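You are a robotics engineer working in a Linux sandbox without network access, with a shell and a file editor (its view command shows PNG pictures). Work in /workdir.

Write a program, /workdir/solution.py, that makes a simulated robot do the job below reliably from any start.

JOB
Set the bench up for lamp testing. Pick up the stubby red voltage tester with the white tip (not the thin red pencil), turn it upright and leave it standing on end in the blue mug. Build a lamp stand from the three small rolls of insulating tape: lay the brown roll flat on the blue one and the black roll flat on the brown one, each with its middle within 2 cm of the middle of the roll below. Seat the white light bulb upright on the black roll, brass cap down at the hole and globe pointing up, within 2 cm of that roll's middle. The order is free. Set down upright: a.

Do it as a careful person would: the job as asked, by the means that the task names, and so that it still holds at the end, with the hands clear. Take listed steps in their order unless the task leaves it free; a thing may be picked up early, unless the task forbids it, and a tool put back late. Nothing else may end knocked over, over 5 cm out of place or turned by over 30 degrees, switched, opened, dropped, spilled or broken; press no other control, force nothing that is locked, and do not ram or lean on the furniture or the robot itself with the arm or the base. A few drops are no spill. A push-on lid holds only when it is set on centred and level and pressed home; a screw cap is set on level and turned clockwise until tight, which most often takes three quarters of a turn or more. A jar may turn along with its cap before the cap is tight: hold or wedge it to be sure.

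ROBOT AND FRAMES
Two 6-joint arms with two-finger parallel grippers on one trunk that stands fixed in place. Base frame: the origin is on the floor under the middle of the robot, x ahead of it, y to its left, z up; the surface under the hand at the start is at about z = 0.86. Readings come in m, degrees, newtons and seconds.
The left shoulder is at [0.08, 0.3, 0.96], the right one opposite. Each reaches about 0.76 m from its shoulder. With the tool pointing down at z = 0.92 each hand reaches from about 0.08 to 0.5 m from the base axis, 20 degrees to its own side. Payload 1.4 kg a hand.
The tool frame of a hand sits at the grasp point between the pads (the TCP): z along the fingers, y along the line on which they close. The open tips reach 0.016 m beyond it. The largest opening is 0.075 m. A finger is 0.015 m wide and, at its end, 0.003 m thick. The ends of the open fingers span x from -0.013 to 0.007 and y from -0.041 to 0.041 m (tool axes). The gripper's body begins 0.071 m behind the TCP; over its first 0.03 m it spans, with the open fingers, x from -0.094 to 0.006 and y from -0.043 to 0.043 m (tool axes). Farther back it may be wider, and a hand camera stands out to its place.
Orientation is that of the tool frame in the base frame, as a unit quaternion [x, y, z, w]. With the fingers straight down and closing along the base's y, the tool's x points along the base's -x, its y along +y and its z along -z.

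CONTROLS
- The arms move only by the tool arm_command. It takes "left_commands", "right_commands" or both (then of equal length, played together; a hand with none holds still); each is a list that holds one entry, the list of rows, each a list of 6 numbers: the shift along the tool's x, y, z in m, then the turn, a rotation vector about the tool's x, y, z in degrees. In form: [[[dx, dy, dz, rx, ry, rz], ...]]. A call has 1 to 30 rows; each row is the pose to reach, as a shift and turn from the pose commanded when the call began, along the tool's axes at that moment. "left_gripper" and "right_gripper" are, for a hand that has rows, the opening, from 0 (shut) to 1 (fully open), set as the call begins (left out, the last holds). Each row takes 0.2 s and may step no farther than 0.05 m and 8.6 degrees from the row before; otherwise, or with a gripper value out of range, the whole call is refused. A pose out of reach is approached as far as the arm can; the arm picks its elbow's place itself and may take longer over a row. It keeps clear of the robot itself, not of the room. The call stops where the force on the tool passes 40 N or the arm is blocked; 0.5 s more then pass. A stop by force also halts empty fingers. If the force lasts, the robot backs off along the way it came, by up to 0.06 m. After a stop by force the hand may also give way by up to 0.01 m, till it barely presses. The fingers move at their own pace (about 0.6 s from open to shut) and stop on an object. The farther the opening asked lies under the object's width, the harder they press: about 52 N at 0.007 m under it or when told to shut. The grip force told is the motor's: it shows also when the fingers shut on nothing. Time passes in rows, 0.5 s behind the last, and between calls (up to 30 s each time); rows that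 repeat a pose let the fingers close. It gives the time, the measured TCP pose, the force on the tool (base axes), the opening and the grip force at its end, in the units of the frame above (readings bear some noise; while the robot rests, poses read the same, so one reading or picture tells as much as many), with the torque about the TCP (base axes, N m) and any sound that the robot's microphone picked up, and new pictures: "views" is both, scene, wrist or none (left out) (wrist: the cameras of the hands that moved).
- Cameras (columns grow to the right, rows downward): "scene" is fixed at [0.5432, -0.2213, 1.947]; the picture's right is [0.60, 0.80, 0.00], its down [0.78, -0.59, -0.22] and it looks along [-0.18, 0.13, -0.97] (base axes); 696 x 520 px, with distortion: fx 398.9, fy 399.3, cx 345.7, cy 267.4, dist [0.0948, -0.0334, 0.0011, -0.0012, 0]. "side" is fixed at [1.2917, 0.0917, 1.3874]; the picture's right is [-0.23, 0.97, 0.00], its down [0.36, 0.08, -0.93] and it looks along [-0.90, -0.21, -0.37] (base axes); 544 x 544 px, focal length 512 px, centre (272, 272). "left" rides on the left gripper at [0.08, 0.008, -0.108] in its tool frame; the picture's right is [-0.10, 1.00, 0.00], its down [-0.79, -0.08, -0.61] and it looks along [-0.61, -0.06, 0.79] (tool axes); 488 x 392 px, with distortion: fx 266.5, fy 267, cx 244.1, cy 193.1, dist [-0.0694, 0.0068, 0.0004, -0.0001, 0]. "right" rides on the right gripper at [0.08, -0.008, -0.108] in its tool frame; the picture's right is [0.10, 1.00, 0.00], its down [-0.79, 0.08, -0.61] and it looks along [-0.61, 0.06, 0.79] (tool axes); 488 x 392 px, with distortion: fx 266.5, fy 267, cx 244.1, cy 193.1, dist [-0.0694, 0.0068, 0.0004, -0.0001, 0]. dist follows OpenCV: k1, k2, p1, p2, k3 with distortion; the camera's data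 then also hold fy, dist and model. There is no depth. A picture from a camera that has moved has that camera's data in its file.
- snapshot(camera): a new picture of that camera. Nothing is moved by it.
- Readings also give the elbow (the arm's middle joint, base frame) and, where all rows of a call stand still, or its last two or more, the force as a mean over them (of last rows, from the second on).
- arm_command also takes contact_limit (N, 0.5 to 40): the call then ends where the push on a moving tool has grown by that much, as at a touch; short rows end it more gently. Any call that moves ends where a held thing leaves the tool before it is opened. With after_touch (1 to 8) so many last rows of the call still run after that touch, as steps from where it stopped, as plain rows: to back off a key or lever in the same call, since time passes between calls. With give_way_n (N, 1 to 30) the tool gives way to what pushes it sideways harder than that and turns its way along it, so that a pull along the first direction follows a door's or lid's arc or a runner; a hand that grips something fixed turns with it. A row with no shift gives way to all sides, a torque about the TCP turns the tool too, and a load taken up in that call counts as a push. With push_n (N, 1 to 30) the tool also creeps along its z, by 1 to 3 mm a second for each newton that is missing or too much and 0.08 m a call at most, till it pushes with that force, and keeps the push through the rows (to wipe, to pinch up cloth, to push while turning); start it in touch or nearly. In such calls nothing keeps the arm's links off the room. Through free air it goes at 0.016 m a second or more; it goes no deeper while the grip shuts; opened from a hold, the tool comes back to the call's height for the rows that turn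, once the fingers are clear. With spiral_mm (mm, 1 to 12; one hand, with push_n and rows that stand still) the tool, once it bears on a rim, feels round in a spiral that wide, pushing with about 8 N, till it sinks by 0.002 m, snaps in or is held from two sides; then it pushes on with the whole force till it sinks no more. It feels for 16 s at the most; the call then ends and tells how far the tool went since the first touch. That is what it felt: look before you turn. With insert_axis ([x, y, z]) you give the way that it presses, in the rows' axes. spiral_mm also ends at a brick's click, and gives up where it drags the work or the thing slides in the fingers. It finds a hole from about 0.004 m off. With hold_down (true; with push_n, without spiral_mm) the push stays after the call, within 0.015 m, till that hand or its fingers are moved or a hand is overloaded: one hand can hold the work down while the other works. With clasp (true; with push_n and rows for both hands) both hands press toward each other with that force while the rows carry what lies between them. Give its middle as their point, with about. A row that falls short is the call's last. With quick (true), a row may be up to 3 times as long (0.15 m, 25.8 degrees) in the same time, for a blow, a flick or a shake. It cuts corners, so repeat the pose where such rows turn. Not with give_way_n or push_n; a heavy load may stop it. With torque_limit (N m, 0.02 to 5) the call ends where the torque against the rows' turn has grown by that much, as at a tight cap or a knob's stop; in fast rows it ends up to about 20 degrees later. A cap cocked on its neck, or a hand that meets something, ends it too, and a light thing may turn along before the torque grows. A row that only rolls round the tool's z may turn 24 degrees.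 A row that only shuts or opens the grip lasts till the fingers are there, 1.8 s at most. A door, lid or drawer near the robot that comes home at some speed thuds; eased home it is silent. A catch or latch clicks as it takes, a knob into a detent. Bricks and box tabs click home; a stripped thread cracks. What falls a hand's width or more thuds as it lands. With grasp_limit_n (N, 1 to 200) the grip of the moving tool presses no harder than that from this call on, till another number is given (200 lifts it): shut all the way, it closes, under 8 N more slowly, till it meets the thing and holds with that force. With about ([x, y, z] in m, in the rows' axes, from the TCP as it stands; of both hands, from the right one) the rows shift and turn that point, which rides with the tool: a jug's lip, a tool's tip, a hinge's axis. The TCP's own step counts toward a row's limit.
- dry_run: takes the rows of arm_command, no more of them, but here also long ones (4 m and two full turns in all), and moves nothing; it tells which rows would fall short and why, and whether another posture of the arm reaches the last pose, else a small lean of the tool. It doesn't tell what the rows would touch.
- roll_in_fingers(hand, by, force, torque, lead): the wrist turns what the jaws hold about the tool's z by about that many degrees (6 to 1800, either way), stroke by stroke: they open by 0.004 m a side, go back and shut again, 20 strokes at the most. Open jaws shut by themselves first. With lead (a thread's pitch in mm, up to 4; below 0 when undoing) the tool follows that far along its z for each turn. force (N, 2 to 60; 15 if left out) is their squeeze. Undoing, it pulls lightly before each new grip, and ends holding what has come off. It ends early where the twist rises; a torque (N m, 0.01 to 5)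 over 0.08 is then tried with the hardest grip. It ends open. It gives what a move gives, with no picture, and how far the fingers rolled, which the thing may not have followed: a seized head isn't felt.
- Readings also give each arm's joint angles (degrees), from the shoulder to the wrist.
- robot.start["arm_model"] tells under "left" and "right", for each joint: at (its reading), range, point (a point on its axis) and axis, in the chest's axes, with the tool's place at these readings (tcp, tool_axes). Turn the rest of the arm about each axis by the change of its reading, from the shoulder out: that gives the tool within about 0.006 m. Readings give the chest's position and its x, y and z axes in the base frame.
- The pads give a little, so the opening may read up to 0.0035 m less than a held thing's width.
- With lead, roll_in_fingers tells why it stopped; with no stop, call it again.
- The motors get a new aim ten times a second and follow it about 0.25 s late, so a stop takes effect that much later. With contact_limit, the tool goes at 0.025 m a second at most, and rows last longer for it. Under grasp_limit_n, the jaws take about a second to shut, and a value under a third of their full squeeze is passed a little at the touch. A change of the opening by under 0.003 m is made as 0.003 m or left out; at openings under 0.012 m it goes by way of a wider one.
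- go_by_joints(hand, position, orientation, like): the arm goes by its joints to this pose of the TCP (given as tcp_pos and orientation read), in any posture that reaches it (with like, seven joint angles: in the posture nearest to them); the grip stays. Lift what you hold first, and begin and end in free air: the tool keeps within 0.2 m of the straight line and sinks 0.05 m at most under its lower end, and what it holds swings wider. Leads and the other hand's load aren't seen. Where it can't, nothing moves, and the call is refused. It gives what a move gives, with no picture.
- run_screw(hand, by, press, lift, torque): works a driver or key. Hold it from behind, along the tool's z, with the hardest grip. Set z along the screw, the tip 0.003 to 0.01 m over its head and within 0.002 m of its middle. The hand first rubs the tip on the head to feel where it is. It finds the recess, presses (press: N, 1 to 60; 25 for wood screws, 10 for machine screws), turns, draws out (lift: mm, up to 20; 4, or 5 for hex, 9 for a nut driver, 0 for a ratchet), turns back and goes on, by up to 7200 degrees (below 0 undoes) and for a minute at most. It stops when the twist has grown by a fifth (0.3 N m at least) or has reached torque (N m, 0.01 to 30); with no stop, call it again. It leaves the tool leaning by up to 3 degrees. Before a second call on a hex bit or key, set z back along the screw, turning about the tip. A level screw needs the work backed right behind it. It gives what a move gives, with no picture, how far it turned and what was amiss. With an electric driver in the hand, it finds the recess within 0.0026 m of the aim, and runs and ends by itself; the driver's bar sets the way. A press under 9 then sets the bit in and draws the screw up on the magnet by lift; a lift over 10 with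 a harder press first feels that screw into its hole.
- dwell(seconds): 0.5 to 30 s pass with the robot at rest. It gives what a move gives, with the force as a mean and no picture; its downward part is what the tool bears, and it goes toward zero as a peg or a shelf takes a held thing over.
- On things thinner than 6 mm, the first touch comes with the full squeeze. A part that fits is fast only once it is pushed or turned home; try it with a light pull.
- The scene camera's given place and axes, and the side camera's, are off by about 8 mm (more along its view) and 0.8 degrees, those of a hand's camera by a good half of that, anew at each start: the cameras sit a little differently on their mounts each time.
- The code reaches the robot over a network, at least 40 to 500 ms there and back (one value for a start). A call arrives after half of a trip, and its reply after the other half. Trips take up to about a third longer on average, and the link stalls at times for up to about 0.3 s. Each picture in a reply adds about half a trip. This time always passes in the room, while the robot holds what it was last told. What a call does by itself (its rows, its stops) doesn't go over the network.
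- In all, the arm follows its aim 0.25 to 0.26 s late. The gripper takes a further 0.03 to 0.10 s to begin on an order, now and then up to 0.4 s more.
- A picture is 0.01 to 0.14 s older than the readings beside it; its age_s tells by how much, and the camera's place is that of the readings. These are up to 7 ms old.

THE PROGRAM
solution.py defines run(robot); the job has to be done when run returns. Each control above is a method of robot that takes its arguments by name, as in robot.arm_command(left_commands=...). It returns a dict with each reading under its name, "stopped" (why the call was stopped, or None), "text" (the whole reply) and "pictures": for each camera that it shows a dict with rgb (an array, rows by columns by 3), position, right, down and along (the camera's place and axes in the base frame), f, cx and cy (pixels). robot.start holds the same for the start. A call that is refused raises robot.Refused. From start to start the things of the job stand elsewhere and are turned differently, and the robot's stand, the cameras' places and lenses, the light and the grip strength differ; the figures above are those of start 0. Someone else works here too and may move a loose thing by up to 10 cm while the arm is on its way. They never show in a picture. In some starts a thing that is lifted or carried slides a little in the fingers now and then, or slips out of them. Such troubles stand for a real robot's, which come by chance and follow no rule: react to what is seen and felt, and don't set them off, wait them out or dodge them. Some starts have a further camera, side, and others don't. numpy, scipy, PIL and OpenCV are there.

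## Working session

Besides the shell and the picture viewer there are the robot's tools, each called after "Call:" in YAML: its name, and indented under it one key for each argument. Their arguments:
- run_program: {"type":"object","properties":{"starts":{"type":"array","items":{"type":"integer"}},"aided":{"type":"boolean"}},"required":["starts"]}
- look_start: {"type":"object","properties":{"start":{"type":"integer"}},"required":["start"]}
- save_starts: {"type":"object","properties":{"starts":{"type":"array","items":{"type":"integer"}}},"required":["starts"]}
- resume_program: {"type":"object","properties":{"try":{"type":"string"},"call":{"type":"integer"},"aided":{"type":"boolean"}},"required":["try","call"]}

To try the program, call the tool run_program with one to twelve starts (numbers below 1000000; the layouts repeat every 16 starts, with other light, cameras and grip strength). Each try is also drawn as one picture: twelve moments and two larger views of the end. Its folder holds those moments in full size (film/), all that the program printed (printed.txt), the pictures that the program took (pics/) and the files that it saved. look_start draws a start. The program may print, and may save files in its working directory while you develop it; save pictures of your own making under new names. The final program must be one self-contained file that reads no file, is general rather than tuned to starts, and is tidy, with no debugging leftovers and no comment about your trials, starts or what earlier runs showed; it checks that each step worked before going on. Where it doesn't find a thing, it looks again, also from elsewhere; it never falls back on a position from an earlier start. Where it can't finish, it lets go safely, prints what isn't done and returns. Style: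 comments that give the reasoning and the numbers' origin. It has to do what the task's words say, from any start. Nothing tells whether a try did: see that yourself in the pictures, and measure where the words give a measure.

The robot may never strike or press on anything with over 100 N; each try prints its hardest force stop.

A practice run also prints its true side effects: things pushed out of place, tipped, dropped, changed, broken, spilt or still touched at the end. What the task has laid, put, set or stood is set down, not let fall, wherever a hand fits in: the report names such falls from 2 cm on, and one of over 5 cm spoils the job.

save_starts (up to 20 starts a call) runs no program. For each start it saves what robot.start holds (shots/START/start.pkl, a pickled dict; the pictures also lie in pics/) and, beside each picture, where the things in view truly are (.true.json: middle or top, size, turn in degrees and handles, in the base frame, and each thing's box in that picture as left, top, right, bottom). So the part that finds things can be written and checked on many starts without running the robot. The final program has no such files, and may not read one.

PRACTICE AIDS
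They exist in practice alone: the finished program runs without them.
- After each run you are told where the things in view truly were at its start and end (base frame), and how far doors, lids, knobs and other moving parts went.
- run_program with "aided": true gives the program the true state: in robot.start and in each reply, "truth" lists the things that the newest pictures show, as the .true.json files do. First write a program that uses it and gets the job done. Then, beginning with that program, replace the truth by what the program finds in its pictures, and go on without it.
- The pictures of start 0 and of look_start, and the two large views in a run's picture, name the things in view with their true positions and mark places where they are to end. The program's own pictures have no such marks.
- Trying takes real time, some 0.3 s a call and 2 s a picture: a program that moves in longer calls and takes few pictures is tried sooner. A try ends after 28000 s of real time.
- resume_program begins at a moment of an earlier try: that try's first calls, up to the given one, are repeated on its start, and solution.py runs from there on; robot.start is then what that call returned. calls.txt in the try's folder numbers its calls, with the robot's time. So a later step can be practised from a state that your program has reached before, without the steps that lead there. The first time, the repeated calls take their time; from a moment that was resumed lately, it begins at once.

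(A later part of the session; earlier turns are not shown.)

Call:
run_program:
  starts: [31,16,17,29,21,23,24,26,28,18]
  aided: true

```text
start 31: the program ran to its end; ended at 470 s after 278 calls; force stops 0; side effects: none; picture: runs/012_start31/film.png
truly, at the start (base frame, m): voltage pen middle [0.464, 0.185, 0.87], turned -20.0 degrees; mug middle [0.497, 0.068, 0.907], turned -169.0 degrees; roll of insulating tape middle [0.392, -0.196, 0.869], turned 74.0 degrees; roll of insulating tape middle [0.655, -0.153, 0.869], turned 76.0 degrees; roll of insulating tape middle [0.448, -0.031, 0.869], turned 5.0 degrees; lamp marked a middle [0.566, -0.21, 0.906], turned -93.0 degrees; voltage pen power switch middle [0.431, 0.197, 0.884], turned to -7.0 degrees (shut -7.0, open 7.0); right rail screw middle [0.741, 0.22, 0.903], slid to 0.0 (shut 0.0, open 0.016); carcass rail middle [0.75, 0.3, 0.878], turned -93.0 degrees; left rail screw middle [0.749, 0.38, 0.903], slid to 0.0 (shut 0.0, open 0.016); right rail bracket middle [0.754, 0.22, 0.903], turned to -0.0 degrees (shut 0.0, open 90.0); left rail bracket middle [0.762, 0.379, 0.903], turned to -0.0 degrees (shut 0.0, open 90.0); front leg plate middle [0.73, -0.52, 0.877], turned -90.0 degrees; left dowel middle [0.744, 0.09, 0.906], slid to 0.0 (shut 0.0, open 0.012); right dowel middle [0.756, -0.05, 0.906], slid to 0.0 (shut 0.0, open 0.012); dowelled rail middle [0.75, 0.02, 0.878], turned -85.0 degrees
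truly, at the end (base frame, m): voltage pen middle [0.498, 0.075, 0.941], turned 164.0 degrees; mug middle [0.497, 0.068, 0.907], turned -169.0 degrees; roll of insulating tape middle [0.662, -0.15, 0.888], turned 86.0 degrees; roll of insulating tape middle [0.655, -0.153, 0.869], turned 76.0 degrees; roll of insulating tape middle [0.664, -0.151, 0.907], turned -25.0 degrees; lamp marked a middle [0.668, -0.151, 0.963], turned -90.0 degrees
truly, parts that move: voltage pen power switch turns from -7 (shut) to 7 (open) degrees: -7 at the start, -7 to -7 on the way, -7 at the end; right rail screw slides from 0 (shut) to 16 (open) mm: 0 at the start, 0 to 0 on the way, 0 at the end; left rail screw slides from 0 (shut) to 16 (open) mm: 0 at the start, 0 to 0 on the way, 0 at the end; right rail bracket turns from 0 (shut) to 90 (open) degrees: -0 at the start, -0 to -0 on the way, -0 at the end; left rail bracket turns from 0 (shut) to 90 (open) degrees: -0 at the start, -0 to -0 on the way, -0 at the end; left dowel slides from 0 (shut) to 12 (open) mm: 0 at the start, 0 to 0 on the way, 0 at the end; right dowel slides from 0 (shut) to 12 (open) mm: 0 at the start, 0 to 0 on the way, 0 at the end; hot glue gun trigger slides from 0 (shut) to 8 (open) mm: -0 at the start, -0 to -0 on the way, -0 at the end
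While trying to stand the voltage tester in the mug: something is in the way of the tester.
While clearing up: a move was refused: row 1 steps farther than a row can; nothing moved.
While trying to lay the brown roll on the blue one: the brown roll slipped out of the fingers.
While trying to lay the brown roll on the blue one: the brown roll slipped out of the fingers.
The bench is set up for lamp testing.

start 16: the program ran to its end; ended at 365 s after 178 calls; force stops 0; side effects: none; picture: runs/012_start16/film.png
truly, at the start (base frame, m): voltage pen middle [0.495, 0.206, 0.87], turned -32.0 degrees; mug middle [0.541, 0.058, 0.907], turned -49.0 degrees; roll of insulating tape middle [0.532, -0.203, 0.869], turned -6.0 degrees; roll of insulating tape middle [0.57, -0.078, 0.869], turned 121.0 degrees; roll of insulating tape middle [0.435, -0.219, 0.869], turned -99.0 degrees; lamp marked a middle [0.7, -0.334, 0.906], turned -115.0 degrees; voltage pen power switch middle [0.465, 0.225, 0.884], turned to -7.0 degrees (shut -7.0, open 7.0); right rail screw middle [0.791, 0.22, 0.903], slid to 0.0 (shut 0.0, open 0.016); carcass rail middle [0.8, 0.3, 0.878], turned -93.0 degrees; left rail screw middle [0.799, 0.38, 0.903], slid to 0.0 (shut 0.0, open 0.016); right rail bracket middle [0.804, 0.22, 0.903], turned to -0.0 degrees (shut 0.0, open 90.0); left rail bracket middle [0.812, 0.379, 0.903], turned to -0.0 degrees (shut 0.0, open 90.0); front leg plate middle [0.78, -0.52, 0.877], turned -90.0 degrees; left dowel middle [0.794, 0.09, 0.906], slid to 0.0 (shut 0.0, open 0.012)
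truly, at the end (base frame, m): voltage pen middle [0.514, 0.076, 0.94], turned 161.0 degrees; mug middle [0.541, 0.058, 0.907], turned -49.0 degrees; roll of insulating tape middle [0.573, -0.077, 0.888], turned 4.0 degrees; roll of insulating tape middle [0.57, -0.078, 0.869], turned 121.0 degrees; roll of insulating tape middle [0.574, -0.076, 0.907], turned -94.0 degrees; lamp marked a middle [0.574, -0.076, 0.963], turned -96.0 degrees
truly, parts that move: voltage pen power switch turns from -7 (shut) to 7 (open) degrees: -7 at the start, -7 to -7 on the way, -7 at the end; right rail screw slides from 0 (shut) to 16 (open) mm: 0 at the start, 0 to 0 on the way, 0 at the end; left rail screw slides from 0 (shut) to 16 (open) mm: 0 at the start, 0 to 0 on the way, 0 at the end; right rail bracket turns from 0 (shut) to 90 (open) degrees: -0 at the start, -0 to -0 on the way, -0 at the end; left rail bracket turns from 0 (shut) to 90 (open) degrees: -0 at the start, -0 to -0 on the way, -0 at the end; left dowel slides from 0 (shut) to 12 (open) mm: 0 at the start, 0 to 0 on the way, 0 at the end; right dowel slides from 0 (shut) to 12 (open) mm: 0 at the start, 0 to 0 on the way, 0 at the end
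While trying to lay the black roll on the brown one: the black roll slipped out of the fingers.
The bench is set up for lamp testing.

start 17: the program ran to its end; ended at 243 s after 152 calls; force stops 0; side effects: none; picture: runs/012_start17/film.png
truly, at the start (base frame, m): voltage pen middle [0.486, 0.214, 0.87], turned 23.0 degrees; mug middle [0.607, 0.072, 0.907], turned 2.0 degrees; roll of insulating tape middle [0.551, -0.267, 0.869], turned 6.0 degrees; roll of insulating tape middle [0.581, -0.045, 0.869], turned -75.0 degrees; roll of insulating tape middle [0.438, -0.013, 0.869], turned -34.0 degrees; lamp marked a middle [0.723, -0.22, 0.906], turned -33.0 degrees; voltage pen power switch middle [0.454, 0.2, 0.884], turned to -7.0 degrees (shut -7.0, open 7.0); right rail screw middle [0.791, 0.22, 0.903], slid to 0.0 (shut 0.0, open 0.016); carcass rail middle [0.8, 0.3, 0.878], turned -93.0 degrees; left rail screw middle [0.799, 0.38, 0.903], slid to 0.0 (shut 0.0, open 0.016); right rail bracket middle [0.804, 0.22, 0.903], turned to -0.0 degrees (shut 0.0, open 90.0); left rail bracket middle [0.812, 0.379, 0.903], turned to -0.0 degrees (shut 0.0, open 90.0); front leg plate middle [0.78, -0.52, 0.877], turned -90.0 degrees
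truly, at the end (base frame, m): voltage pen middle [0.581, 0.08, 0.942], turned 97.0 degrees; mug middle [0.607, 0.072, 0.907], turned 3.0 degrees; roll of insulating tape middle [0.583, -0.041, 0.888], turned 43.0 degrees; roll of insulating tape middle [0.581, -0.045, 0.869], turned -75.0 degrees; roll of insulating tape middle [0.587, -0.04, 0.907], turned -26.0 degrees; lamp marked a middle [0.586, -0.036, 0.963], turned -3.0 degrees
truly, parts that move: voltage pen power switch turns from -7 (shut) to 7 (open) degrees: -7 at the start, -7 to -7 on the way, -7 at the end; right rail screw slides from 0 (shut) to 16 (open) mm: 0 at the start, 0 to 0 on the way, 0 at the end; left rail screw slides from 0 (shut) to 16 (open) mm: 0 at the start, 0 to 0 on the way, 0 at the end; right rail bracket turns from 0 (shut) to 90 (open) degrees: -0 at the start, -0 to -0 on the way, -0 at the end; left rail bracket turns from 0 (shut) to 90 (open) degrees: -0 at the start, -0 to -0 on the way, -0 at the end; left dowel slides from 0 (shut) to 12 (open) mm: 0 at the start, 0 to 0 on the way, 0 at the end; right dowel slides from 0 (shut) to 12 (open) mm: 0 at the start, 0 to 0 on the way, 0 at the end
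The bench is set up for lamp testing.

start 29: the program ran to its end; ended at 343 s after 206 calls; force stops 0; side effects: none; picture: runs/012_start29/film.png
truly, at the start (base frame, m): voltage pen middle [0.464, 0.101, 0.87], turned -67.0 degrees; mug middle [0.599, -0.025, 0.907], turned -52.0 degrees; roll of insulating tape middle [0.463, -0.407, 0.869], turned 103.0 degrees; roll of insulating tape middle [0.569, -0.198, 0.869], turned 63.0 degrees; roll of insulating tape middle [0.396, -0.087, 0.869], turned 175.0 degrees; lamp marked a middle [0.675, -0.249, 0.906], turned -9.0 degrees; voltage pen power switch middle [0.45, 0.133, 0.884], turned to -7.0 degrees (shut -7.0, open 7.0); left rail screw middle [0.749, 0.33, 0.903], slid to 0.0 (shut 0.0, open 0.016); carcass rail middle [0.75, 0.25, 0.878], turned -93.0 degrees; left rail bracket middle [0.762, 0.329, 0.903], turned to -0.0 degrees (shut 0.0, open 90.0); right rail screw middle [0.741, 0.17, 0.903], slid to 0.0 (shut 0.0, open 0.016); right rail bracket middle [0.754, 0.17, 0.903], turned to -0.0 degrees (shut 0.0, open 90.0); right dowel middle [0.756, -0.1, 0.906], slid to 0.0 (shut 0.0, open 0.012); front leg plate middle [0.73, -0.57, 0.877], turned -90.0 degrees; left dowel middle [0.744, 0.04, 0.906], slid to 0.0 (shut 0.0, open 0.012); dowelled rail middle [0.75, -0.03, 0.878], turned -85.0 degrees
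truly, at the end (base frame, m): voltage pen middle [0.57, -0.006, 0.942], turned 147.0 degrees; mug middle [0.599, -0.025, 0.907], turned -52.0 degrees; roll of insulating tape middle [0.569, -0.198, 0.888], turned 121.0 degrees; roll of insulating tape middle [0.569, -0.198, 0.869], turned 63.0 degrees; roll of insulating tape middle [0.569, -0.197, 0.907], turned 161.0 degrees; lamp marked a middle [0.568, -0.198, 0.963], turned -10.0 degrees
truly, parts that move: voltage pen power switch turns from -7 (shut) to 7 (open) degrees: -7 at the start, -7 to -7 on the way, -7 at the end; left rail screw slides from 0 (shut) to 16 (open) mm: 0 at the start, 0 to 0 on the way, 0 at the end; left rail bracket turns from 0 (shut) to 90 (open) degrees: -0 at the start, -0 to -0 on the way, -0 at the end; right rail screw slides from 0 (shut) to 16 (open) mm: 0 at the start, 0 to 0 on the way, 0 at the end; right rail bracket turns from 0 (shut) to 90 (open) degrees: -0 at the start, -0 to -0 on the way, -0 at the end; right dowel slides from 0 (shut) to 12 (open) mm: 0 at the start, 0 to 0 on the way, 0 at the end; left dowel slides from 0 (shut) to 12 (open) mm: 0 at the start, 0 to 0 on the way, 0 at the end
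While trying to stand the voltage tester in the mug: the tester has moved.
While trying to lay the brown roll on the blue one: the brown roll slipped out of the fingers.
While trying to lay the black roll on the brown one: the black roll slipped out of the fingers.
While trying to lay the black roll on the brown one: the black roll slipped out of the fingers.
The bench is set up for lamp testing.

start 21: the program ran to its end; ended at 289 s after 142 calls; force stops 0; side effects: none; picture: runs/012_start21/film.png
truly, at the start (base frame, m): voltage pen middle [0.515, 0.117, 0.87], turned -76.0 degrees; mug middle [0.64, -0.028, 0.907], turned 1.0 degrees; roll of insulating tape middle [0.461, -0.197, 0.869], turned 78.0 degrees; roll of insulating tape middle [0.633, -0.237, 0.869], turned -112.0 degrees; roll of insulating tape middle [0.485, -0.086, 0.869], turned -94.0 degrees; lamp marked a middle [0.633, -0.369, 0.906], turned 93.0 degrees; voltage pen power switch middle [0.506, 0.151, 0.884], turned to -7.0 degrees (shut -7.0, open 7.0); left rail screw middle [0.799, 0.33, 0.903], slid to 0.0 (shut 0.0, open 0.016); carcass rail middle [0.8, 0.25, 0.878], turned -93.0 degrees; right rail screw middle [0.791, 0.17, 0.903], slid to 0.0 (shut 0.0, open 0.016); left rail bracket middle [0.812, 0.329, 0.903], turned to -0.0 degrees (shut 0.0, open 90.0); right rail bracket middle [0.804, 0.17, 0.903], turned to -0.0 degrees (shut 0.0, open 90.0)
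truly, at the end (base frame, m): voltage pen middle [0.604, -0.022, 0.942], turned 158.0 degrees; mug middle [0.64, -0.028, 0.907], turned 1.0 degrees; roll of insulating tape middle [0.637, -0.238, 0.888], turned 69.0 degrees; roll of insulating tape middle [0.633, -0.237, 0.869], turned -112.0 degrees; roll of insulating tape middle [0.64, -0.238, 0.907], turned -114.0 degrees; lamp marked a middle [0.641, -0.239, 0.963], turned 113.0 degrees
truly, parts that move: voltage pen power switch turns from -7 (shut) to 7 (open) degrees: -7 at the start, -7 to -7 on the way, -7 at the end; left rail screw slides from 0 (shut) to 16 (open) mm: 0 at the start, 0 to 0 on the way, 0 at the end; right rail screw slides from 0 (shut) to 16 (open) mm: 0 at the start, 0 to 0 on the way, 0 at the end; left rail bracket turns from 0 (shut) to 90 (open) degrees: -0 at the start, -0 to -0 on the way, -0 at the end; right rail bracket turns from 0 (shut) to 90 (open) degrees: -0 at the start, -0 to -0 on the way, -0 at the end; left dowel slides from 0 (shut) to 12 (open) mm: 0 at the start, 0 to 0 on the way, 0 at the end; right dowel slides from 0 (shut) to 12 (open) mm: 0 at the start, 0 to 0 on the way, 0 at the end
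While trying to stand the voltage tester in the mug: the tester has moved.
The bench is set up for lamp testing.

start 23: the program ran to its end; ended at 238 s after 134 calls; force stops 0; side effects: none; picture: runs/012_start23/film.png
truly, at the start (base frame, m): voltage pen middle [0.5, 0.183, 0.87], turned 61.0 degrees; mug middle [0.62, 0.025, 0.907], turned 44.0 degrees; roll of insulating tape middle [0.467, -0.32, 0.869], turned 77.0 degrees; roll of insulating tape middle [0.565, -0.113, 0.869], turned 13.0 degrees; roll of insulating tape middle [0.453, -0.019, 0.869], turned 40.0 degrees; lamp marked a middle [0.635, -0.272, 0.906], turned 112.0 degrees; voltage pen power switch middle [0.483, 0.153, 0.884], turned to -7.0 degrees (shut -7.0, open 7.0); right rail screw middle [0.791, 0.22, 0.903], slid to 0.0 (shut 0.0, open 0.016); carcass rail middle [0.8, 0.3, 0.878], turned -93.0 degrees; left rail screw middle [0.799, 0.38, 0.903], slid to 0.0 (shut 0.0, open 0.016); right rail bracket middle [0.804, 0.22, 0.903], turned to -0.0 degrees (shut 0.0, open 90.0); left rail bracket middle [0.812, 0.379, 0.903], turned to -0.0 degrees (shut 0.0, open 90.0); front leg plate middle [0.78, -0.52, 0.877], turned -90.0 degrees; left dowel middle [0.794, 0.09, 0.906], slid to 0.0 (shut 0.0, open 0.012)
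truly, at the end (base frame, m): voltage pen middle [0.59, 0.021, 0.941], turned 150.0 degrees; mug middle [0.62, 0.025, 0.907], turned 44.0 degrees; roll of insulating tape middle [0.57, -0.112, 0.888], turned 98.0 degrees; roll of insulating tape middle [0.565, -0.113, 0.869], turned 13.0 degrees; roll of insulating tape middle [0.572, -0.111, 0.907], turned 50.0 degrees; lamp marked a middle [0.575, -0.11, 0.963], turned 132.0 degrees
truly, parts that move: voltage pen power switch turns from -7 (shut) to 7 (open) degrees: -7 at the start, -7 to -7 on the way, -7 at the end; right rail screw slides from 0 (shut) to 16 (open) mm: 0 at the start, 0 to 0 on the way, 0 at the end; left rail screw slides from 0 (shut) to 16 (open) mm: 0 at the start, 0 to 0 on the way, 0 at the end; right rail bracket turns from 0 (shut) to 90 (open) degrees: -0 at the start, -0 to -0 on the way, -0 at the end; left rail bracket turns from 0 (shut) to 90 (open) degrees: -0 at the start, -0 to -0 on the way, -0 at the end; left dowel slides from 0 (shut) to 12 (open) mm: 0 at the start, 0 to 0 on the way, 0 at the end; right dowel slides from 0 (shut) to 12 (open) mm: 0 at the start, 0 to 0 on the way, 0 at the end
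The bench is set up for lamp testing.

start 24: the program ran to its end; ended at 221 s after 138 calls; force stops 0; side effects: none; picture: runs/012_start24/film.png
truly, at the start (base frame, m): voltage pen middle [0.485, 0.194, 0.87], turned 69.0 degrees; mug middle [0.675, -0.028, 0.907], turned -109.0 degrees; roll of insulating tape middle [0.482, -0.182, 0.869], turned -160.0 degrees; roll of insulating tape middle [0.595, -0.275, 0.869], turned 59.0 degrees; roll of insulating tape middle [0.464, -0.06, 0.869], turned 137.0 degrees; lamp marked a middle [0.487, -0.306, 0.906], turned -101.0 degrees; voltage pen power switch middle [0.473, 0.161, 0.884], turned to -7.0 degrees (shut -7.0, open 7.0); left rail screw middle [0.799, 0.33, 0.903], slid to 0.0 (shut 0.0, open 0.016); carcass rail middle [0.8, 0.25, 0.878], turned -93.0 degrees; right rail screw middle [0.791, 0.17, 0.903], slid to 0.0 (shut 0.0, open 0.016); left rail bracket middle [0.812, 0.329, 0.903], turned to -0.0 degrees (shut 0.0, open 90.0); right rail bracket middle [0.804, 0.17, 0.903], turned to -0.0 degrees (shut 0.0, open 90.0)
truly, at the end (base frame, m): voltage pen middle [0.664, -0.002, 0.942], turned 149.0 degrees; mug middle [0.675, -0.028, 0.907], turned -109.0 degrees; roll of insulating tape middle [0.595, -0.274, 0.888], turned 170.0 degrees; roll of insulating tape middle [0.595, -0.275, 0.869], turned 59.0 degrees; roll of insulating tape middle [0.601, -0.274, 0.907], turned 97.0 degrees; lamp marked a middle [0.601, -0.274, 0.963], turned -100.0 degrees
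truly, parts that move: voltage pen power switch turns from -7 (shut) to 7 (open) degrees: -7 at the start, -7 to -7 on the way, -7 at the end; left rail screw slides from 0 (shut) to 16 (open) mm: 0 at the start, 0 to 0 on the way, 0 at the end; right rail screw slides from 0 (shut) to 16 (open) mm: 0 at the start, 0 to 0 on the way, 0 at the end; left rail bracket turns from 0 (shut) to 90 (open) degrees: -0 at the start, -0 to -0 on the way, -0 at the end; right rail bracket turns from 0 (shut) to 90 (open) degrees: -0 at the start, -0 to -0 on the way, -0 at the end; left dowel slides from 0 (shut) to 12 (open) mm: 0 at the start, 0 to 0 on the way, 0 at the end; right dowel slides from 0 (shut) to 12 (open) mm: 0 at the start, 0 to 0 on the way, 0 at the end; impact driver trigger slides from 0 (shut) to 8 (open) mm: -0 at the start, -0 to -0 on the way, -0 at the end
The bench is set up for lamp testing.

start 26: the program ran to its end; ended at 212 s after 135 calls; force stops 0; side effects: none; picture: runs/012_start26/film.png
truly, at the start (base frame, m): voltage pen middle [0.435, 0.318, 0.87], turned 117.0 degrees; mug middle [0.683, 0.019, 0.907], turned -84.0 degrees; roll of insulating tape middle [0.442, -0.168, 0.869], turned -115.0 degrees; roll of insulating tape middle [0.567, -0.05, 0.869], turned 159.0 degrees; roll of insulating tape middle [0.427, 0.008, 0.869], turned 87.0 degrees; lamp marked a middle [0.658, -0.26, 0.906], turned 40.0 degrees; voltage pen power switch middle [0.451, 0.287, 0.884], turned to -7.0 degrees (shut -7.0, open 7.0); front leg plate middle [0.78, -0.47, 0.877], turned -90.0 degrees
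truly, at the end (base frame, m): voltage pen middle [0.667, 0.033, 0.942], turned -133.0 degrees; mug middle [0.676, 0.021, 0.907], turned -78.0 degrees; roll of insulating tape middle [0.57, -0.048, 0.888], turned -115.0 degrees; roll of insulating tape middle [0.567, -0.05, 0.869], turned 159.0 degrees; roll of insulating tape middle [0.573, -0.049, 0.907], turned 68.0 degrees; lamp marked a middle [0.574, -0.048, 0.963], turned 70.0 degrees
truly, parts that move: voltage pen power switch turns from -7 (shut) to 7 (open) degrees: -7 at the start, -7 to -6.6 on the way, -7 at the end; right rail screw slides from 0 (shut) to 16 (open) mm: 0 at the start, 0 to 0 on the way, 0 at the end; left rail screw slides from 0 (shut) to 16 (open) mm: 0 at the start, 0 to 0 on the way, 0 at the end; right rail bracket turns from 0 (shut) to 90 (open) degrees: -0 at the start, -0 to -0 on the way, -0 at the end; left rail bracket turns from 0 (shut) to 90 (open) degrees: -0 at the start, -0 to -0 on the way, -0 at the end; left dowel slides from 0 (shut) to 12 (open) mm: 0 at the start, 0 to 0 on the way, 0 at the end; right dowel slides from 0 (shut) to 12 (open) mm: 0 at the start, 0 to 0 on the way, 0 at the end; hot glue gun trigger slides from 0 (shut) to 8 (open) mm: -0 at the start, -0 to -0 on the way, -0 at the end
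The bench is set up for lamp testing.

start 28: the program ran to its end; ended at 254 s after 148 calls; force stops 0; side effects: none; picture: runs/012_start28/film.png
truly, at the start (base frame, m): voltage pen middle [0.475, 0.277, 0.87], turned -30.0 degrees; mug middle [0.487, 0.092, 0.907], turned -112.0 degrees; roll of insulating tape middle [0.543, -0.241, 0.869], turned 12.0 degrees; roll of insulating tape middle [0.637, -0.137, 0.869], turned -116.0 degrees; roll of insulating tape middle [0.487, -0.076, 0.869], turned -172.0 degrees; lamp marked a middle [0.747, -0.325, 0.906], turned 35.0 degrees; voltage pen power switch middle [0.445, 0.295, 0.884], turned to -7.0 degrees (shut -7.0, open 7.0); right rail screw middle [0.791, 0.22, 0.903], slid to 0.0 (shut 0.0, open 0.016); carcass rail middle [0.8, 0.3, 0.878], turned -93.0 degrees; left rail screw middle [0.799, 0.38, 0.903], slid to 0.0 (shut 0.0, open 0.016); right rail bracket middle [0.804, 0.22, 0.903], turned to -0.0 degrees (shut 0.0, open 90.0); left rail bracket middle [0.812, 0.379, 0.903], turned to -0.0 degrees (shut 0.0, open 90.0); front leg plate middle [0.78, -0.52, 0.877], turned -90.0 degrees; left dowel middle [0.794, 0.09, 0.906], slid to 0.0 (shut 0.0, open 0.012)
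truly, at the end (base frame, m): voltage pen middle [0.477, 0.118, 0.942], turned 146.0 degrees; mug middle [0.487, 0.092, 0.907], turned -112.0 degrees; roll of insulating tape middle [0.642, -0.138, 0.888], turned 21.0 degrees; roll of insulating tape middle [0.637, -0.137, 0.869], turned -116.0 degrees; roll of insulating tape middle [0.65, -0.138, 0.907], turned 178.0 degrees; lamp marked a middle [0.657, -0.138, 0.963], turned 55.0 degrees
truly, parts that move: voltage pen power switch turns from -7 (shut) to 7 (open) degrees: -7 at the start, -7 to -7 on the way, -7 at the end; right rail screw slides from 0 (shut) to 16 (open) mm: 0 at the start, 0 to 0 on the way, 0 at the end; left rail screw slides from 0 (shut) to 16 (open) mm: 0 at the start, 0 to 0 on the way, 0 at the end; right rail bracket turns from 0 (shut) to 90 (open) degrees: -0 at the start, -0 to -0 on the way, -0 at the end; left rail bracket turns from 0 (shut) to 90 (open) degrees: -0 at the start, -0 to -0 on the way, -0 at the end; left dowel slides from 0 (shut) to 12 (open) mm: 0 at the start, 0 to 0 on the way, 0 at the end; right dowel slides from 0 (shut) to 12 (open) mm: 0 at the start, 0 to 0 on the way, 0 at the end
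The bench is set up for lamp testing.

start 18: the program ran to its end; ended at 602 s after 310 calls; force stops 0; side effects: none; picture: runs/012_start18/film.png
truly, at the start (base frame, m): voltage pen middle [0.654, 0.32, 0.87], turned 105.0 degrees; mug middle [0.566, 0.107, 0.907], turned 153.0 degrees; roll of insulating tape middle [0.594, -0.223, 0.869], turned -50.0 degrees; roll of insulating tape middle [0.62, -0.027, 0.869], turned -26.0 degrees; roll of insulating tape middle [0.481, -0.144, 0.869], turned -8.0 degrees; lamp marked a middle [0.772, -0.28, 0.906], turned -3.0 degrees; voltage pen power switch middle [0.663, 0.286, 0.884], turned to -7.0 degrees (shut -7.0, open 7.0); right rail screw middle [0.841, 0.27, 0.903], slid to 0.0 (shut 0.0, open 0.016)
truly, at the end (base frame, m): voltage pen middle [0.567, 0.104, 0.94], turned 156.0 degrees; mug middle [0.566, 0.107, 0.907], turned 153.0 degrees; roll of insulating tape middle [0.627, -0.025, 0.888], turned -32.0 degrees; roll of insulating tape middle [0.62, -0.027, 0.869], turned -26.0 degrees; roll of insulating tape middle [0.629, -0.021, 0.907], turned 2.0 degrees; lamp marked a middle [0.625, -0.023, 0.963], turned 27.0 degrees
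truly, parts that move: voltage pen power switch turns from -7 (shut) to 7 (open) degrees: -7 at the start, -7 to -7 on the way, -7 at the end; right rail screw slides from 0 (shut) to 16 (open) mm: 0 at the start, 0 to 0 on the way, 0 at the end; left rail screw slides from 0 (shut) to 16 (open) mm: 0 at the start, 0 to 0 on the way, 0 at the end; left rail bracket turns from 0 (shut) to 90 (open) degrees: -0 at the start, -0 to -0 on the way, -0 at the end; right rail bracket turns from 0 (shut) to 90 (open) degrees: -0 at the start, -0 to -0 on the way, -0 at the end; left dowel slides from 0 (shut) to 12 (open) mm: 0 at the start, 0 to 0 on the way, 0 at the end; right dowel slides from 0 (shut) to 12 (open) mm: 0 at the start, 0 to 0 on the way, 0 at the end
While trying to stand the voltage tester in the mug: the fingers do not get round the tester.
While trying to stand the voltage tester in the mug: the left arm was stopped: stopped in row 14 (left hand): the arm was blocked (hand on something outside); the commanded pose is now the measured one.
While trying to stand the voltage tester in the mug: the tester cannot be set down as it is held.
While trying to stand the voltage tester in the mug: the tester has moved.
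While trying to stand the voltage tester in the mug: the fingers do not get round the tester.
The bench is set up for lamp testing.
```

```bash
cd /workdir; ls; ls dev runs; wc -l dev/*.py; cat dev/build.sh
```

```text
dev
pics
runs
shots
solution.py
start0
v
dev:
build.sh
cal_dims.py
cal_tester.py
cal_tips.py
cal_tips2.py
collect.py
debug.py
ed.py
fits.pkl
kin.py
lib.py
mont.py
multi.sh
p1_geom.py
p2_see.py
p3_hand.py
p4_bench.py
p5_plan.py
p6_job.py
probe1.py
probe2.py
probe3.py
show2.py
show_collect.py
t_bench.py
t_col.py
t_fall.py
t_fit.py
t_joint.py
t_joint2.py
t_mount.py
t_plan.py
t_reach.py
t_scene.py
t_tip.py
t_wrist.py
truecams.pkl
z.py
z2.py

runs:
002_start0
003_start0
003_start12
003_start13
003_start14
003_start2
003_start3
003_start7
003_start9
004_start4
005_start25
005_start4
006_start14
006_start2
006_start3
006_start9
007_start3
007_start9
008_start11
008_start14
008_start2
008_start4
011_start11
011_start14
011_start15
011_start3
011_start6
011_start9
012_start16
012_start17
012_start18
012_start21
012_start23
012_start24
012_start26
012_start28
012_start29
012_start31
    91 dev/cal_dims.py
    52 dev/cal_tester.py
    42 dev/cal_tips.py
    29 dev/cal_tips2.py
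    54 dev/collect.py
    88 dev/debug.py
     4 dev/ed.py
    35 dev/kin.py
    48 dev/lib.py
    12 dev/mont.py
   155 dev/p1_geom.py
   419 dev/p2_see.py
   175 dev/p3_hand.py
   295 dev/p4_bench.py
   280 dev/p5_plan.py
   316 dev/p6_job.py
    41 dev/probe1.py
    28 dev/probe2.py
    18 dev/probe3.py
     5 dev/show2.py
    10 dev/show_collect.py
    19 dev/t_bench.py
    19 dev/t_col.py
    39 dev/t_fall.py
    27 dev/t_fit.py
    19 dev/t_joint.py
    11 dev/t_joint2.py
    13 dev/t_mount.py
    24 dev/t_plan.py
    18 dev/t_reach.py
    32 dev/t_scene.py
     9 dev/t_tip.py
    29 dev/t_wrist.py
    12 dev/z.py
    16 dev/z2.py
  2484 total
cd /workdir/dev
if [ "$1" = final ]; then cat p[0-9]_*.py > ../solution.py; else cat p[0-9]_*.py debug.py > ../solution.py; fi
python -c "import ast;ast.parse(open('../solution.py').read())" && wc -l ../solution.py
```

```bash
cd /workdir/dev; cat p1_geom.py p3_hand.py
```

```text
import contextlib
import itertools
import math
from dataclasses import dataclass

import cv2
import numpy as np
from scipy.spatial.distance import cdist
from scipy.spatial.transform import Rotation

# ----------------------------------------------------------------------------- geometry

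UP = np.array([0.0, 0.0, 1.0])
TABLE = 0.86                       # height of the bench top, from the job's description
POINT_DOWN = np.diag([-1.0, 1.0, -1.0])


def unit(v):
    return v / np.linalg.norm(v, axis=-1, keepdims=True)


def turn(vector):
    """Rotation matrix of a rotation vector in radians."""
    return cv2.Rodrigues(np.asarray(vector, float))[0]


def turn_vector(matrix):
    return Rotation.from_matrix(matrix).as_rotvec()


def about(axis, degrees):
    """Rotation about the x, y or z axis (0, 1, 2)."""
    return turn(np.eye(3)[axis] * math.radians(degrees))


def swing_onto(a, b):
    """The smallest rotation that takes unit vector a to unit vector b."""
    axis = np.cross(a, b)
    sine = np.linalg.norm(axis)
    return turn(axis / sine * math.atan2(sine, a @ b)) if sine > 1e-9 else np.eye(3)


def heading(v):
    return math.degrees(math.atan2(v[1], v[0]))


def level(degrees):
    """Horizontal unit vector with the given heading."""
    return np.array([math.cos(math.radians(degrees)), math.sin(math.radians(degrees)), 0.0])


def angle_between(a, b):
    return math.degrees(math.acos(np.clip(a @ b, -1.0, 1.0)))


def apart(a, b):
    """Horizontal distance."""
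    return math.hypot(a[0] - b[0], a[1] - b[1])


class Pose:
    """A place p and the axes R (columns) of a frame."""

    def __init__(self, p, R=np.eye(3)):
        self.p, self.R = np.array(p, float), np.array(R, float)

    def __matmul__(self, other):
        return Pose(self.p + self.R @ other.p, self.R @ other.R)

    def inverse(self):
        return Pose(-self.R.T @ self.p, self.R.T)

    def apply(self, points):
        return np.asarray(points) @ self.R.T + self.p

    def shifted(self, shift):
        return Pose(self.p + shift, self.R)


def tool_axes(head, tilt, swing=0.0, roll=0.0):
    """Fingers leaning `tilt` degrees from straight down toward `head`, then swung to the
    left of that and rolled about themselves: the order of the arm's own wrist joints."""
    return about(2, head) @ about(1, -tilt) @ about(0, swing) @ POINT_DOWN @ about(2, roll)


def wrist_angles(R, head):
    """Tilt, swing and roll that give the axes R in tool_axes(head, ...)."""
    R = about(2, -head) @ R
    x, z = R[:, 0], R[:, 2]
    tilt = math.atan2(z[0], -z[2])
    x0 = np.array([-math.cos(tilt), 0.0, -math.sin(tilt)])
    roll = math.atan2(x @ np.cross(z, x0), x @ x0)
    return np.degrees([tilt, math.asin(np.clip(z[1], -1.0, 1.0)), roll])


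class Arm:
    """Closed-form kinematics. The lengths are those between the axes in start["arm_model"]."""

    UPPER, FORE, FORE_KINK = 0.264, 0.2522, 13.76
    SHOULDER_OUT, WRIST_DROP, WRIST_TO_TCP = 0.02, 0.074, np.array([0.044, 0.0, 0.1663])

    def __init__(self, start, name):
        chest, model = np.array(start["chest position"]), start["arm_model"][name]
        self.foot = chest + [*model["point"][0][:2], 0.0]      # on the first axis, at shoulder height

    def head_to(self, point):
        return heading(point - self.foot)

    def joints(self, pose):
        """The six joint angles for a pose: heading, shoulder, elbow, and the wrist's pitch, swing
        and roll. Also how many metres the arm is short of full stretch; the angles always keep
        5 mm of that, since a straight elbow cannot be steered."""
        centre = pose.p - pose.R @ self.WRIST_TO_TCP
        head = self.head_to(centre)
        tilt, swing, roll = wrist_angles(pose.R, head)
        out = apart(centre, self.foot) - self.SHOULDER_OUT - self.WRIST_DROP * math.sin(math.radians(tilt))
        rise = centre[2] - self.foot[2] + self.WRIST_DROP * math.cos(math.radians(tilt))
        a, b, span = self.UPPER, self.FORE, math.hypot(out, rise)
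        bend = math.acos(max(-1.0, (min(span, a + b - 0.005) ** 2 - a * a - b * b) / (2 * a * b)))
        shoulder = math.degrees(math.atan2(out, rise) - math.atan2(b * math.sin(bend), a + b * math.cos(bend)))
        elbow = math.degrees(bend) + self.FORE_KINK
        return np.array([head, shoulder, elbow, 180.0 - tilt - shoulder - elbow, swing, roll]), a + b - span

    def links(self, q):
        """The elbow's place, the wrist's place and the tool's pose at these joint angles."""
        def link(length, from_up):
            return length * (math.sin(math.radians(from_up)) * level(q[0]) + math.cos(math.radians(from_up)) * UP)

        elbow = self.foot + link(self.SHOULDER_OUT, 90) + link(self.UPPER, q[1])
        wrist = elbow + link(self.FORE, q[1] + q[2] - self.FORE_KINK)
        R = tool_axes(q[0], 180.0 - q[1:4].sum(), q[4], q[5])
        return elbow, wrist, Pose(wrist + link(self.WRIST_DROP, q[1:4].sum()) + R @ self.WRIST_TO_TCP, R)

    def slack(self, pose):
        """The room in degrees to the nearest joint limit, negative out of reach. Two millimetres
        short of full stretch count as one degree."""
        q, spare = self.joints(pose)
        return min(500 * spare, q[1] + 88, 118 - q[1], 175 - q[2], 88 - abs(q[3]), 88 - abs(q[4]), 118 - abs(q[5]))

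    def polar(self, pose):
        head = self.head_to(pose.p)
        return np.array([head, apart(pose.p, self.foot), pose.p[2], *wrist_angles(pose.R, head)])

    def from_polar(self, c):
        return Pose([*(self.foot + c[1] * level(c[0]))[:2], c[2]], tool_axes(c[0], *c[3:]))

    def between(self, a, b, step=0.025, step_degrees=6.0):
        """Poses from a (left out) to b. Blending in polar coordinates round the arm's first
        axis keeps the way within reach, and never rolls the wrist through its stop."""
        ca, cb = self.polar(a), self.polar(b)
        d = cb - ca
        length = math.hypot(math.radians(d[0]) * max(ca[1], cb[1]), d[1], d[2])
        angle = abs(d[0]) + np.linalg.norm(d[3:])
        n = max(1, math.ceil(max(length / step, angle / step_degrees)))
        return [self.from_polar(ca + d * i / n) for i in range(1, n + 1)]


# ----------------------------------------------------------------------------- a hand

class Trouble(Exception):
    """A step did not go as planned. The bench is then surveyed anew and the step begun again."""


OPEN = 0.075                               # the largest opening
PAD = np.array([-0.002, 0.0, 0.006])       # the middle of the fingers' last 2 cm, in the tool frame
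# Friction makes each joint trail its command, by about these degrees, measured with slow moves.
# The shoulder also sags a little.
TRAIL = np.array([0.15, 0.55, 0.2, 0.2, 0.22, 0.22])
SAG = np.array([0.0, 0.2, 0.0, 0.0, 0.0, 0.0])
FINGER_BALLS = 6                           # so many of the first balls below may come down to the bench


def hand_balls(width):
    """Balls (x, y, z, radius) in the tool frame that enclose fingers, body, camera and wrist."""
    y = width / 2
    paired = [(-0.001, y + 0.002, 0.008, 0.008), (-0.008, y + 0.004, -0.012, 0.014),
              (-0.014, y + 0.006, -0.036, 0.02), (-0.014, y + 0.013, -0.064, 0.02),
              (-0.05, y + 0.013, -0.066, 0.02), (-0.025, 0.035, -0.1, 0.033), (-0.065, 0.035, -0.1, 0.033),
              (0.083, 0.012, -0.117, 0.022)]
    single = [(0.04, 0.0, -0.135, 0.025), (-0.044, 0.0, -0.16, 0.045)]
    return np.array([(x, side * y, z, r) for x, y, z, r in paired for side in (-1, 1)] + single)


def placed(balls, pose):
    return np.c_[pose.apply(balls[:, :3]), balls[:, 3]]


class Hand:
    """One arm with its gripper and camera. Its poses are those in the bench's frame, which is
    the base frame as the scene camera sees it. The motors' readings are off from that by
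    `shift` and `twist`, which each look at known things brings up to date."""

    def __init__(self, robot, name):
        self.robot, self.name = robot, name
        self.arm = Arm(robot.start, name)
        self.shot, self.wood = robot.start["pictures"][name], None
        self.mount, self.mount_score, self.gallery = nominal_mount(name), 0.0, [self.shot]
        self.load, self.hold = None, None        # the held thing's name and its pose in the tool frame
        self.note(robot.start)
        self.shift, self.twist = np.zeros(3), np.zeros(3)
        # Their covariance: readings and scene camera together are off by some 15 mm and 3 degrees.
        self.doubt, self.doubt_at = np.diag([0.015] * 3 + [math.radians(3)] * 3) ** 2, self.reading
        self.stand_still()
        # Swung aside and drawn in, the arm hides nothing of the bench from the scene camera.
        self.parking = self.arm.from_polar([65 if name == "left" else -65, 0.3, TABLE + 0.16, 15, 0, 0])

    def note(self, reply):
        self.reading = Pose(reply[self.name + "_tcp_pos"],
                            Rotation.from_quat(reply[self.name + "_orientation"]).as_matrix())
        self.width = reply[self.name + "_gripper_width"]

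    def stand_still(self):
        self.aim = self.reading        # the pose last commanded, from which rows count
        self.wish = self.reading       # the same before friction was allowed for
        self.lead = np.zeros(6)        # how far each joint's command is ahead of the wish
        self.lag = np.zeros(3)         # what the wish has to add to the goal, as settling found out

    def grow_doubt(self):
        """The errors change with the posture: by a few per cent of each move and turn."""
        moved = np.linalg.norm(self.reading.p - self.doubt_at.p)
        turned = np.linalg.norm(turn_vector(self.reading.R @ self.doubt_at.R.T))
        growth = [0.002 + 0.025 * moved + 0.008 * turned] * 3 + [0.005 + 0.03 * moved + 0.03 * turned] * 3
        self.doubt, self.doubt_at = self.doubt + np.diag(growth) ** 2, self.reading

    def yaw(self, pose):
        """The twist comes from the joints, so it turns with the arm's first axis."""
        return about(2, self.arm.head_to(pose.p))

    @property
    def pose(self):
        return Pose(self.reading.p + self.shift, turn(self.yaw(self.reading) @ self.twist) @ self.reading.R)

    def as_read(self, pose):
        return Pose(pose.p - self.shift, turn(-self.yaw(pose) @ self.twist) @ pose.R)

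    def correct(self, shift, twist):
        self.shift = self.shift + shift
        self.twist = self.twist + self.yaw(self.reading).T @ twist

    def slack(self, pose):
        return self.arm.slack(self.as_read(pose))

    def spare_reach(self, pose):
        return self.arm.joints(self.as_read(pose))[1]

    def within_reach(self, pose):
        """The pose, if need be tipped back about the bottom of its load, which adds reach."""
        pivot = pose.p.copy()
        if self.load:
            pivot[2] = (pose @ self.hold).apply(SHAPES[self.load].corners())[:, 2].min()
        tip_back = Pose(pivot, turn(math.radians(3) * level(self.arm.head_to(pivot) - 90))) @ Pose(-pivot)
        for _ in range(15):
            if self.spare_reach(pose) < 0.014:
                pose = tip_back @ pose
        return pose

    def balls(self, pose, width=None):
        """Balls that enclose the hand at this pose and the forearm behind it."""
        elbow, wrist, _ = self.arm.links(self.arm.joints(pose)[0])
        forearm = np.c_[np.linspace(wrist, elbow, 5), np.full(5, 0.045)]
        return np.vstack([placed(hand_balls(self.width if width is None else width), pose), forearm])

    def command(self, path, **options):
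        back = self.aim.inverse()
        rows = [[*(back @ pose).p.tolist(), *np.degrees(turn_vector((back @ pose).R)).tolist()] for pose in path]
        try:
            reply = self.robot.arm_command(**{self.name + "_commands": [rows]}, **options)
        except self.robot.Refused as refusal:
            self.wish = self.aim
            raise Trouble(f"a move was refused: {refusal}") from refusal
        before, self.aim = self.width, path[-1]
        self.note(reply)
        if reply["stopped"] or np.linalg.norm(self.aim.p - self.reading.p) > 0.04:
            self.stand_still()
        if self.load and (self.width < 0.5 * before or "left the tool" in (reply["stopped"] or "")):
            lost, self.load = self.load, None
            raise Trouble(f"the {lost} slipped out of the fingers")
        if reply["stopped"]:
            raise Trouble(f"the {self.name} arm was stopped: {reply['stopped']}")
        return reply

    def move(self, *goals, step=0.025):
        """Goes through the goals. Each joint's command leads by its trail, on the side it turns to."""
        wishes = [self.wish]
        for goal in goals:
            wishes += self.arm.between(wishes[-1], self.as_read(goal).shifted(self.lag), step)
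        angles, path = [self.arm.joints(wish)[0] for wish in wishes], []
        for before, q in zip(angles, angles[1:] + angles[-1:]):
            self.lead = np.clip(self.lead + 8 * (q - before), -TRAIL, TRAIL)
            path.append(self.arm.links(q + self.lead - SAG)[2])
        self.wish = wishes[-1]
        for first in range(0, len(path), 30):        # a call takes 30 rows
            self.command(path[first:first + 30])

    def settle(self, goal, height=(-0.002, 0.002), tries=4):
        """Goes slowly to the goal, then adds what is still missing to the wish, till the hand is
        within 1.2 mm along the jaws, 2.5 mm across them and in the given range of height. The
        addition is capped, so that the soft arm presses only lightly on whatever stops it early."""
        jaws = unit(goal.R[:, 1] * [1, 1, 0])
        axes = np.array([jaws, np.cross(UP, jaws), UP])
        low, high = np.array([[-0.0012, -0.0025, height[0]], [0.0012, 0.0025, height[1]]])
        self.move(goal, step=0.007)
        for _ in range(tries):
            off = axes @ (self.pose.p - goal.p)
            off *= (off < low) | (off > high)
            if not off.any():
                break
            self.lag = np.clip(self.lag - off @ axes, -0.018, 0.018)
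            self.move(goal, step=0.003)

    def grip(self, width, **options):
        self.command([self.aim] * 3, **{self.name + "_gripper": width / OPEN}, **options)

    def shoot(self):
        """Takes a new picture. The first ones with open fingers serve to measure the camera's mount."""
        self.shot = self.command([self.aim], views="wrist")["pictures"][self.name]
        self.grow_doubt()
        if self.mount_score < 0.65 and self.width > OPEN - 0.002 and len(self.gallery) < 5:
            self.gallery.append(self.shot)
            mount, score = measure_mount(self.name, self.gallery, OPEN)
            if score > max(self.mount_score, 0.35):
                self.mount, self.mount_score = mount, score

    def picture(self):
        """The last picture, without the parts that the hand itself covers."""
        picture = Picture(self.shot, self.pose @ self.mount, self.wood, shade=0.9)
        self.wood = picture.wood
        for part in finger_parts(self.width) + [GRIPPER_BODY]:
            picture.block(self.pose.apply(part))
        return picture
```

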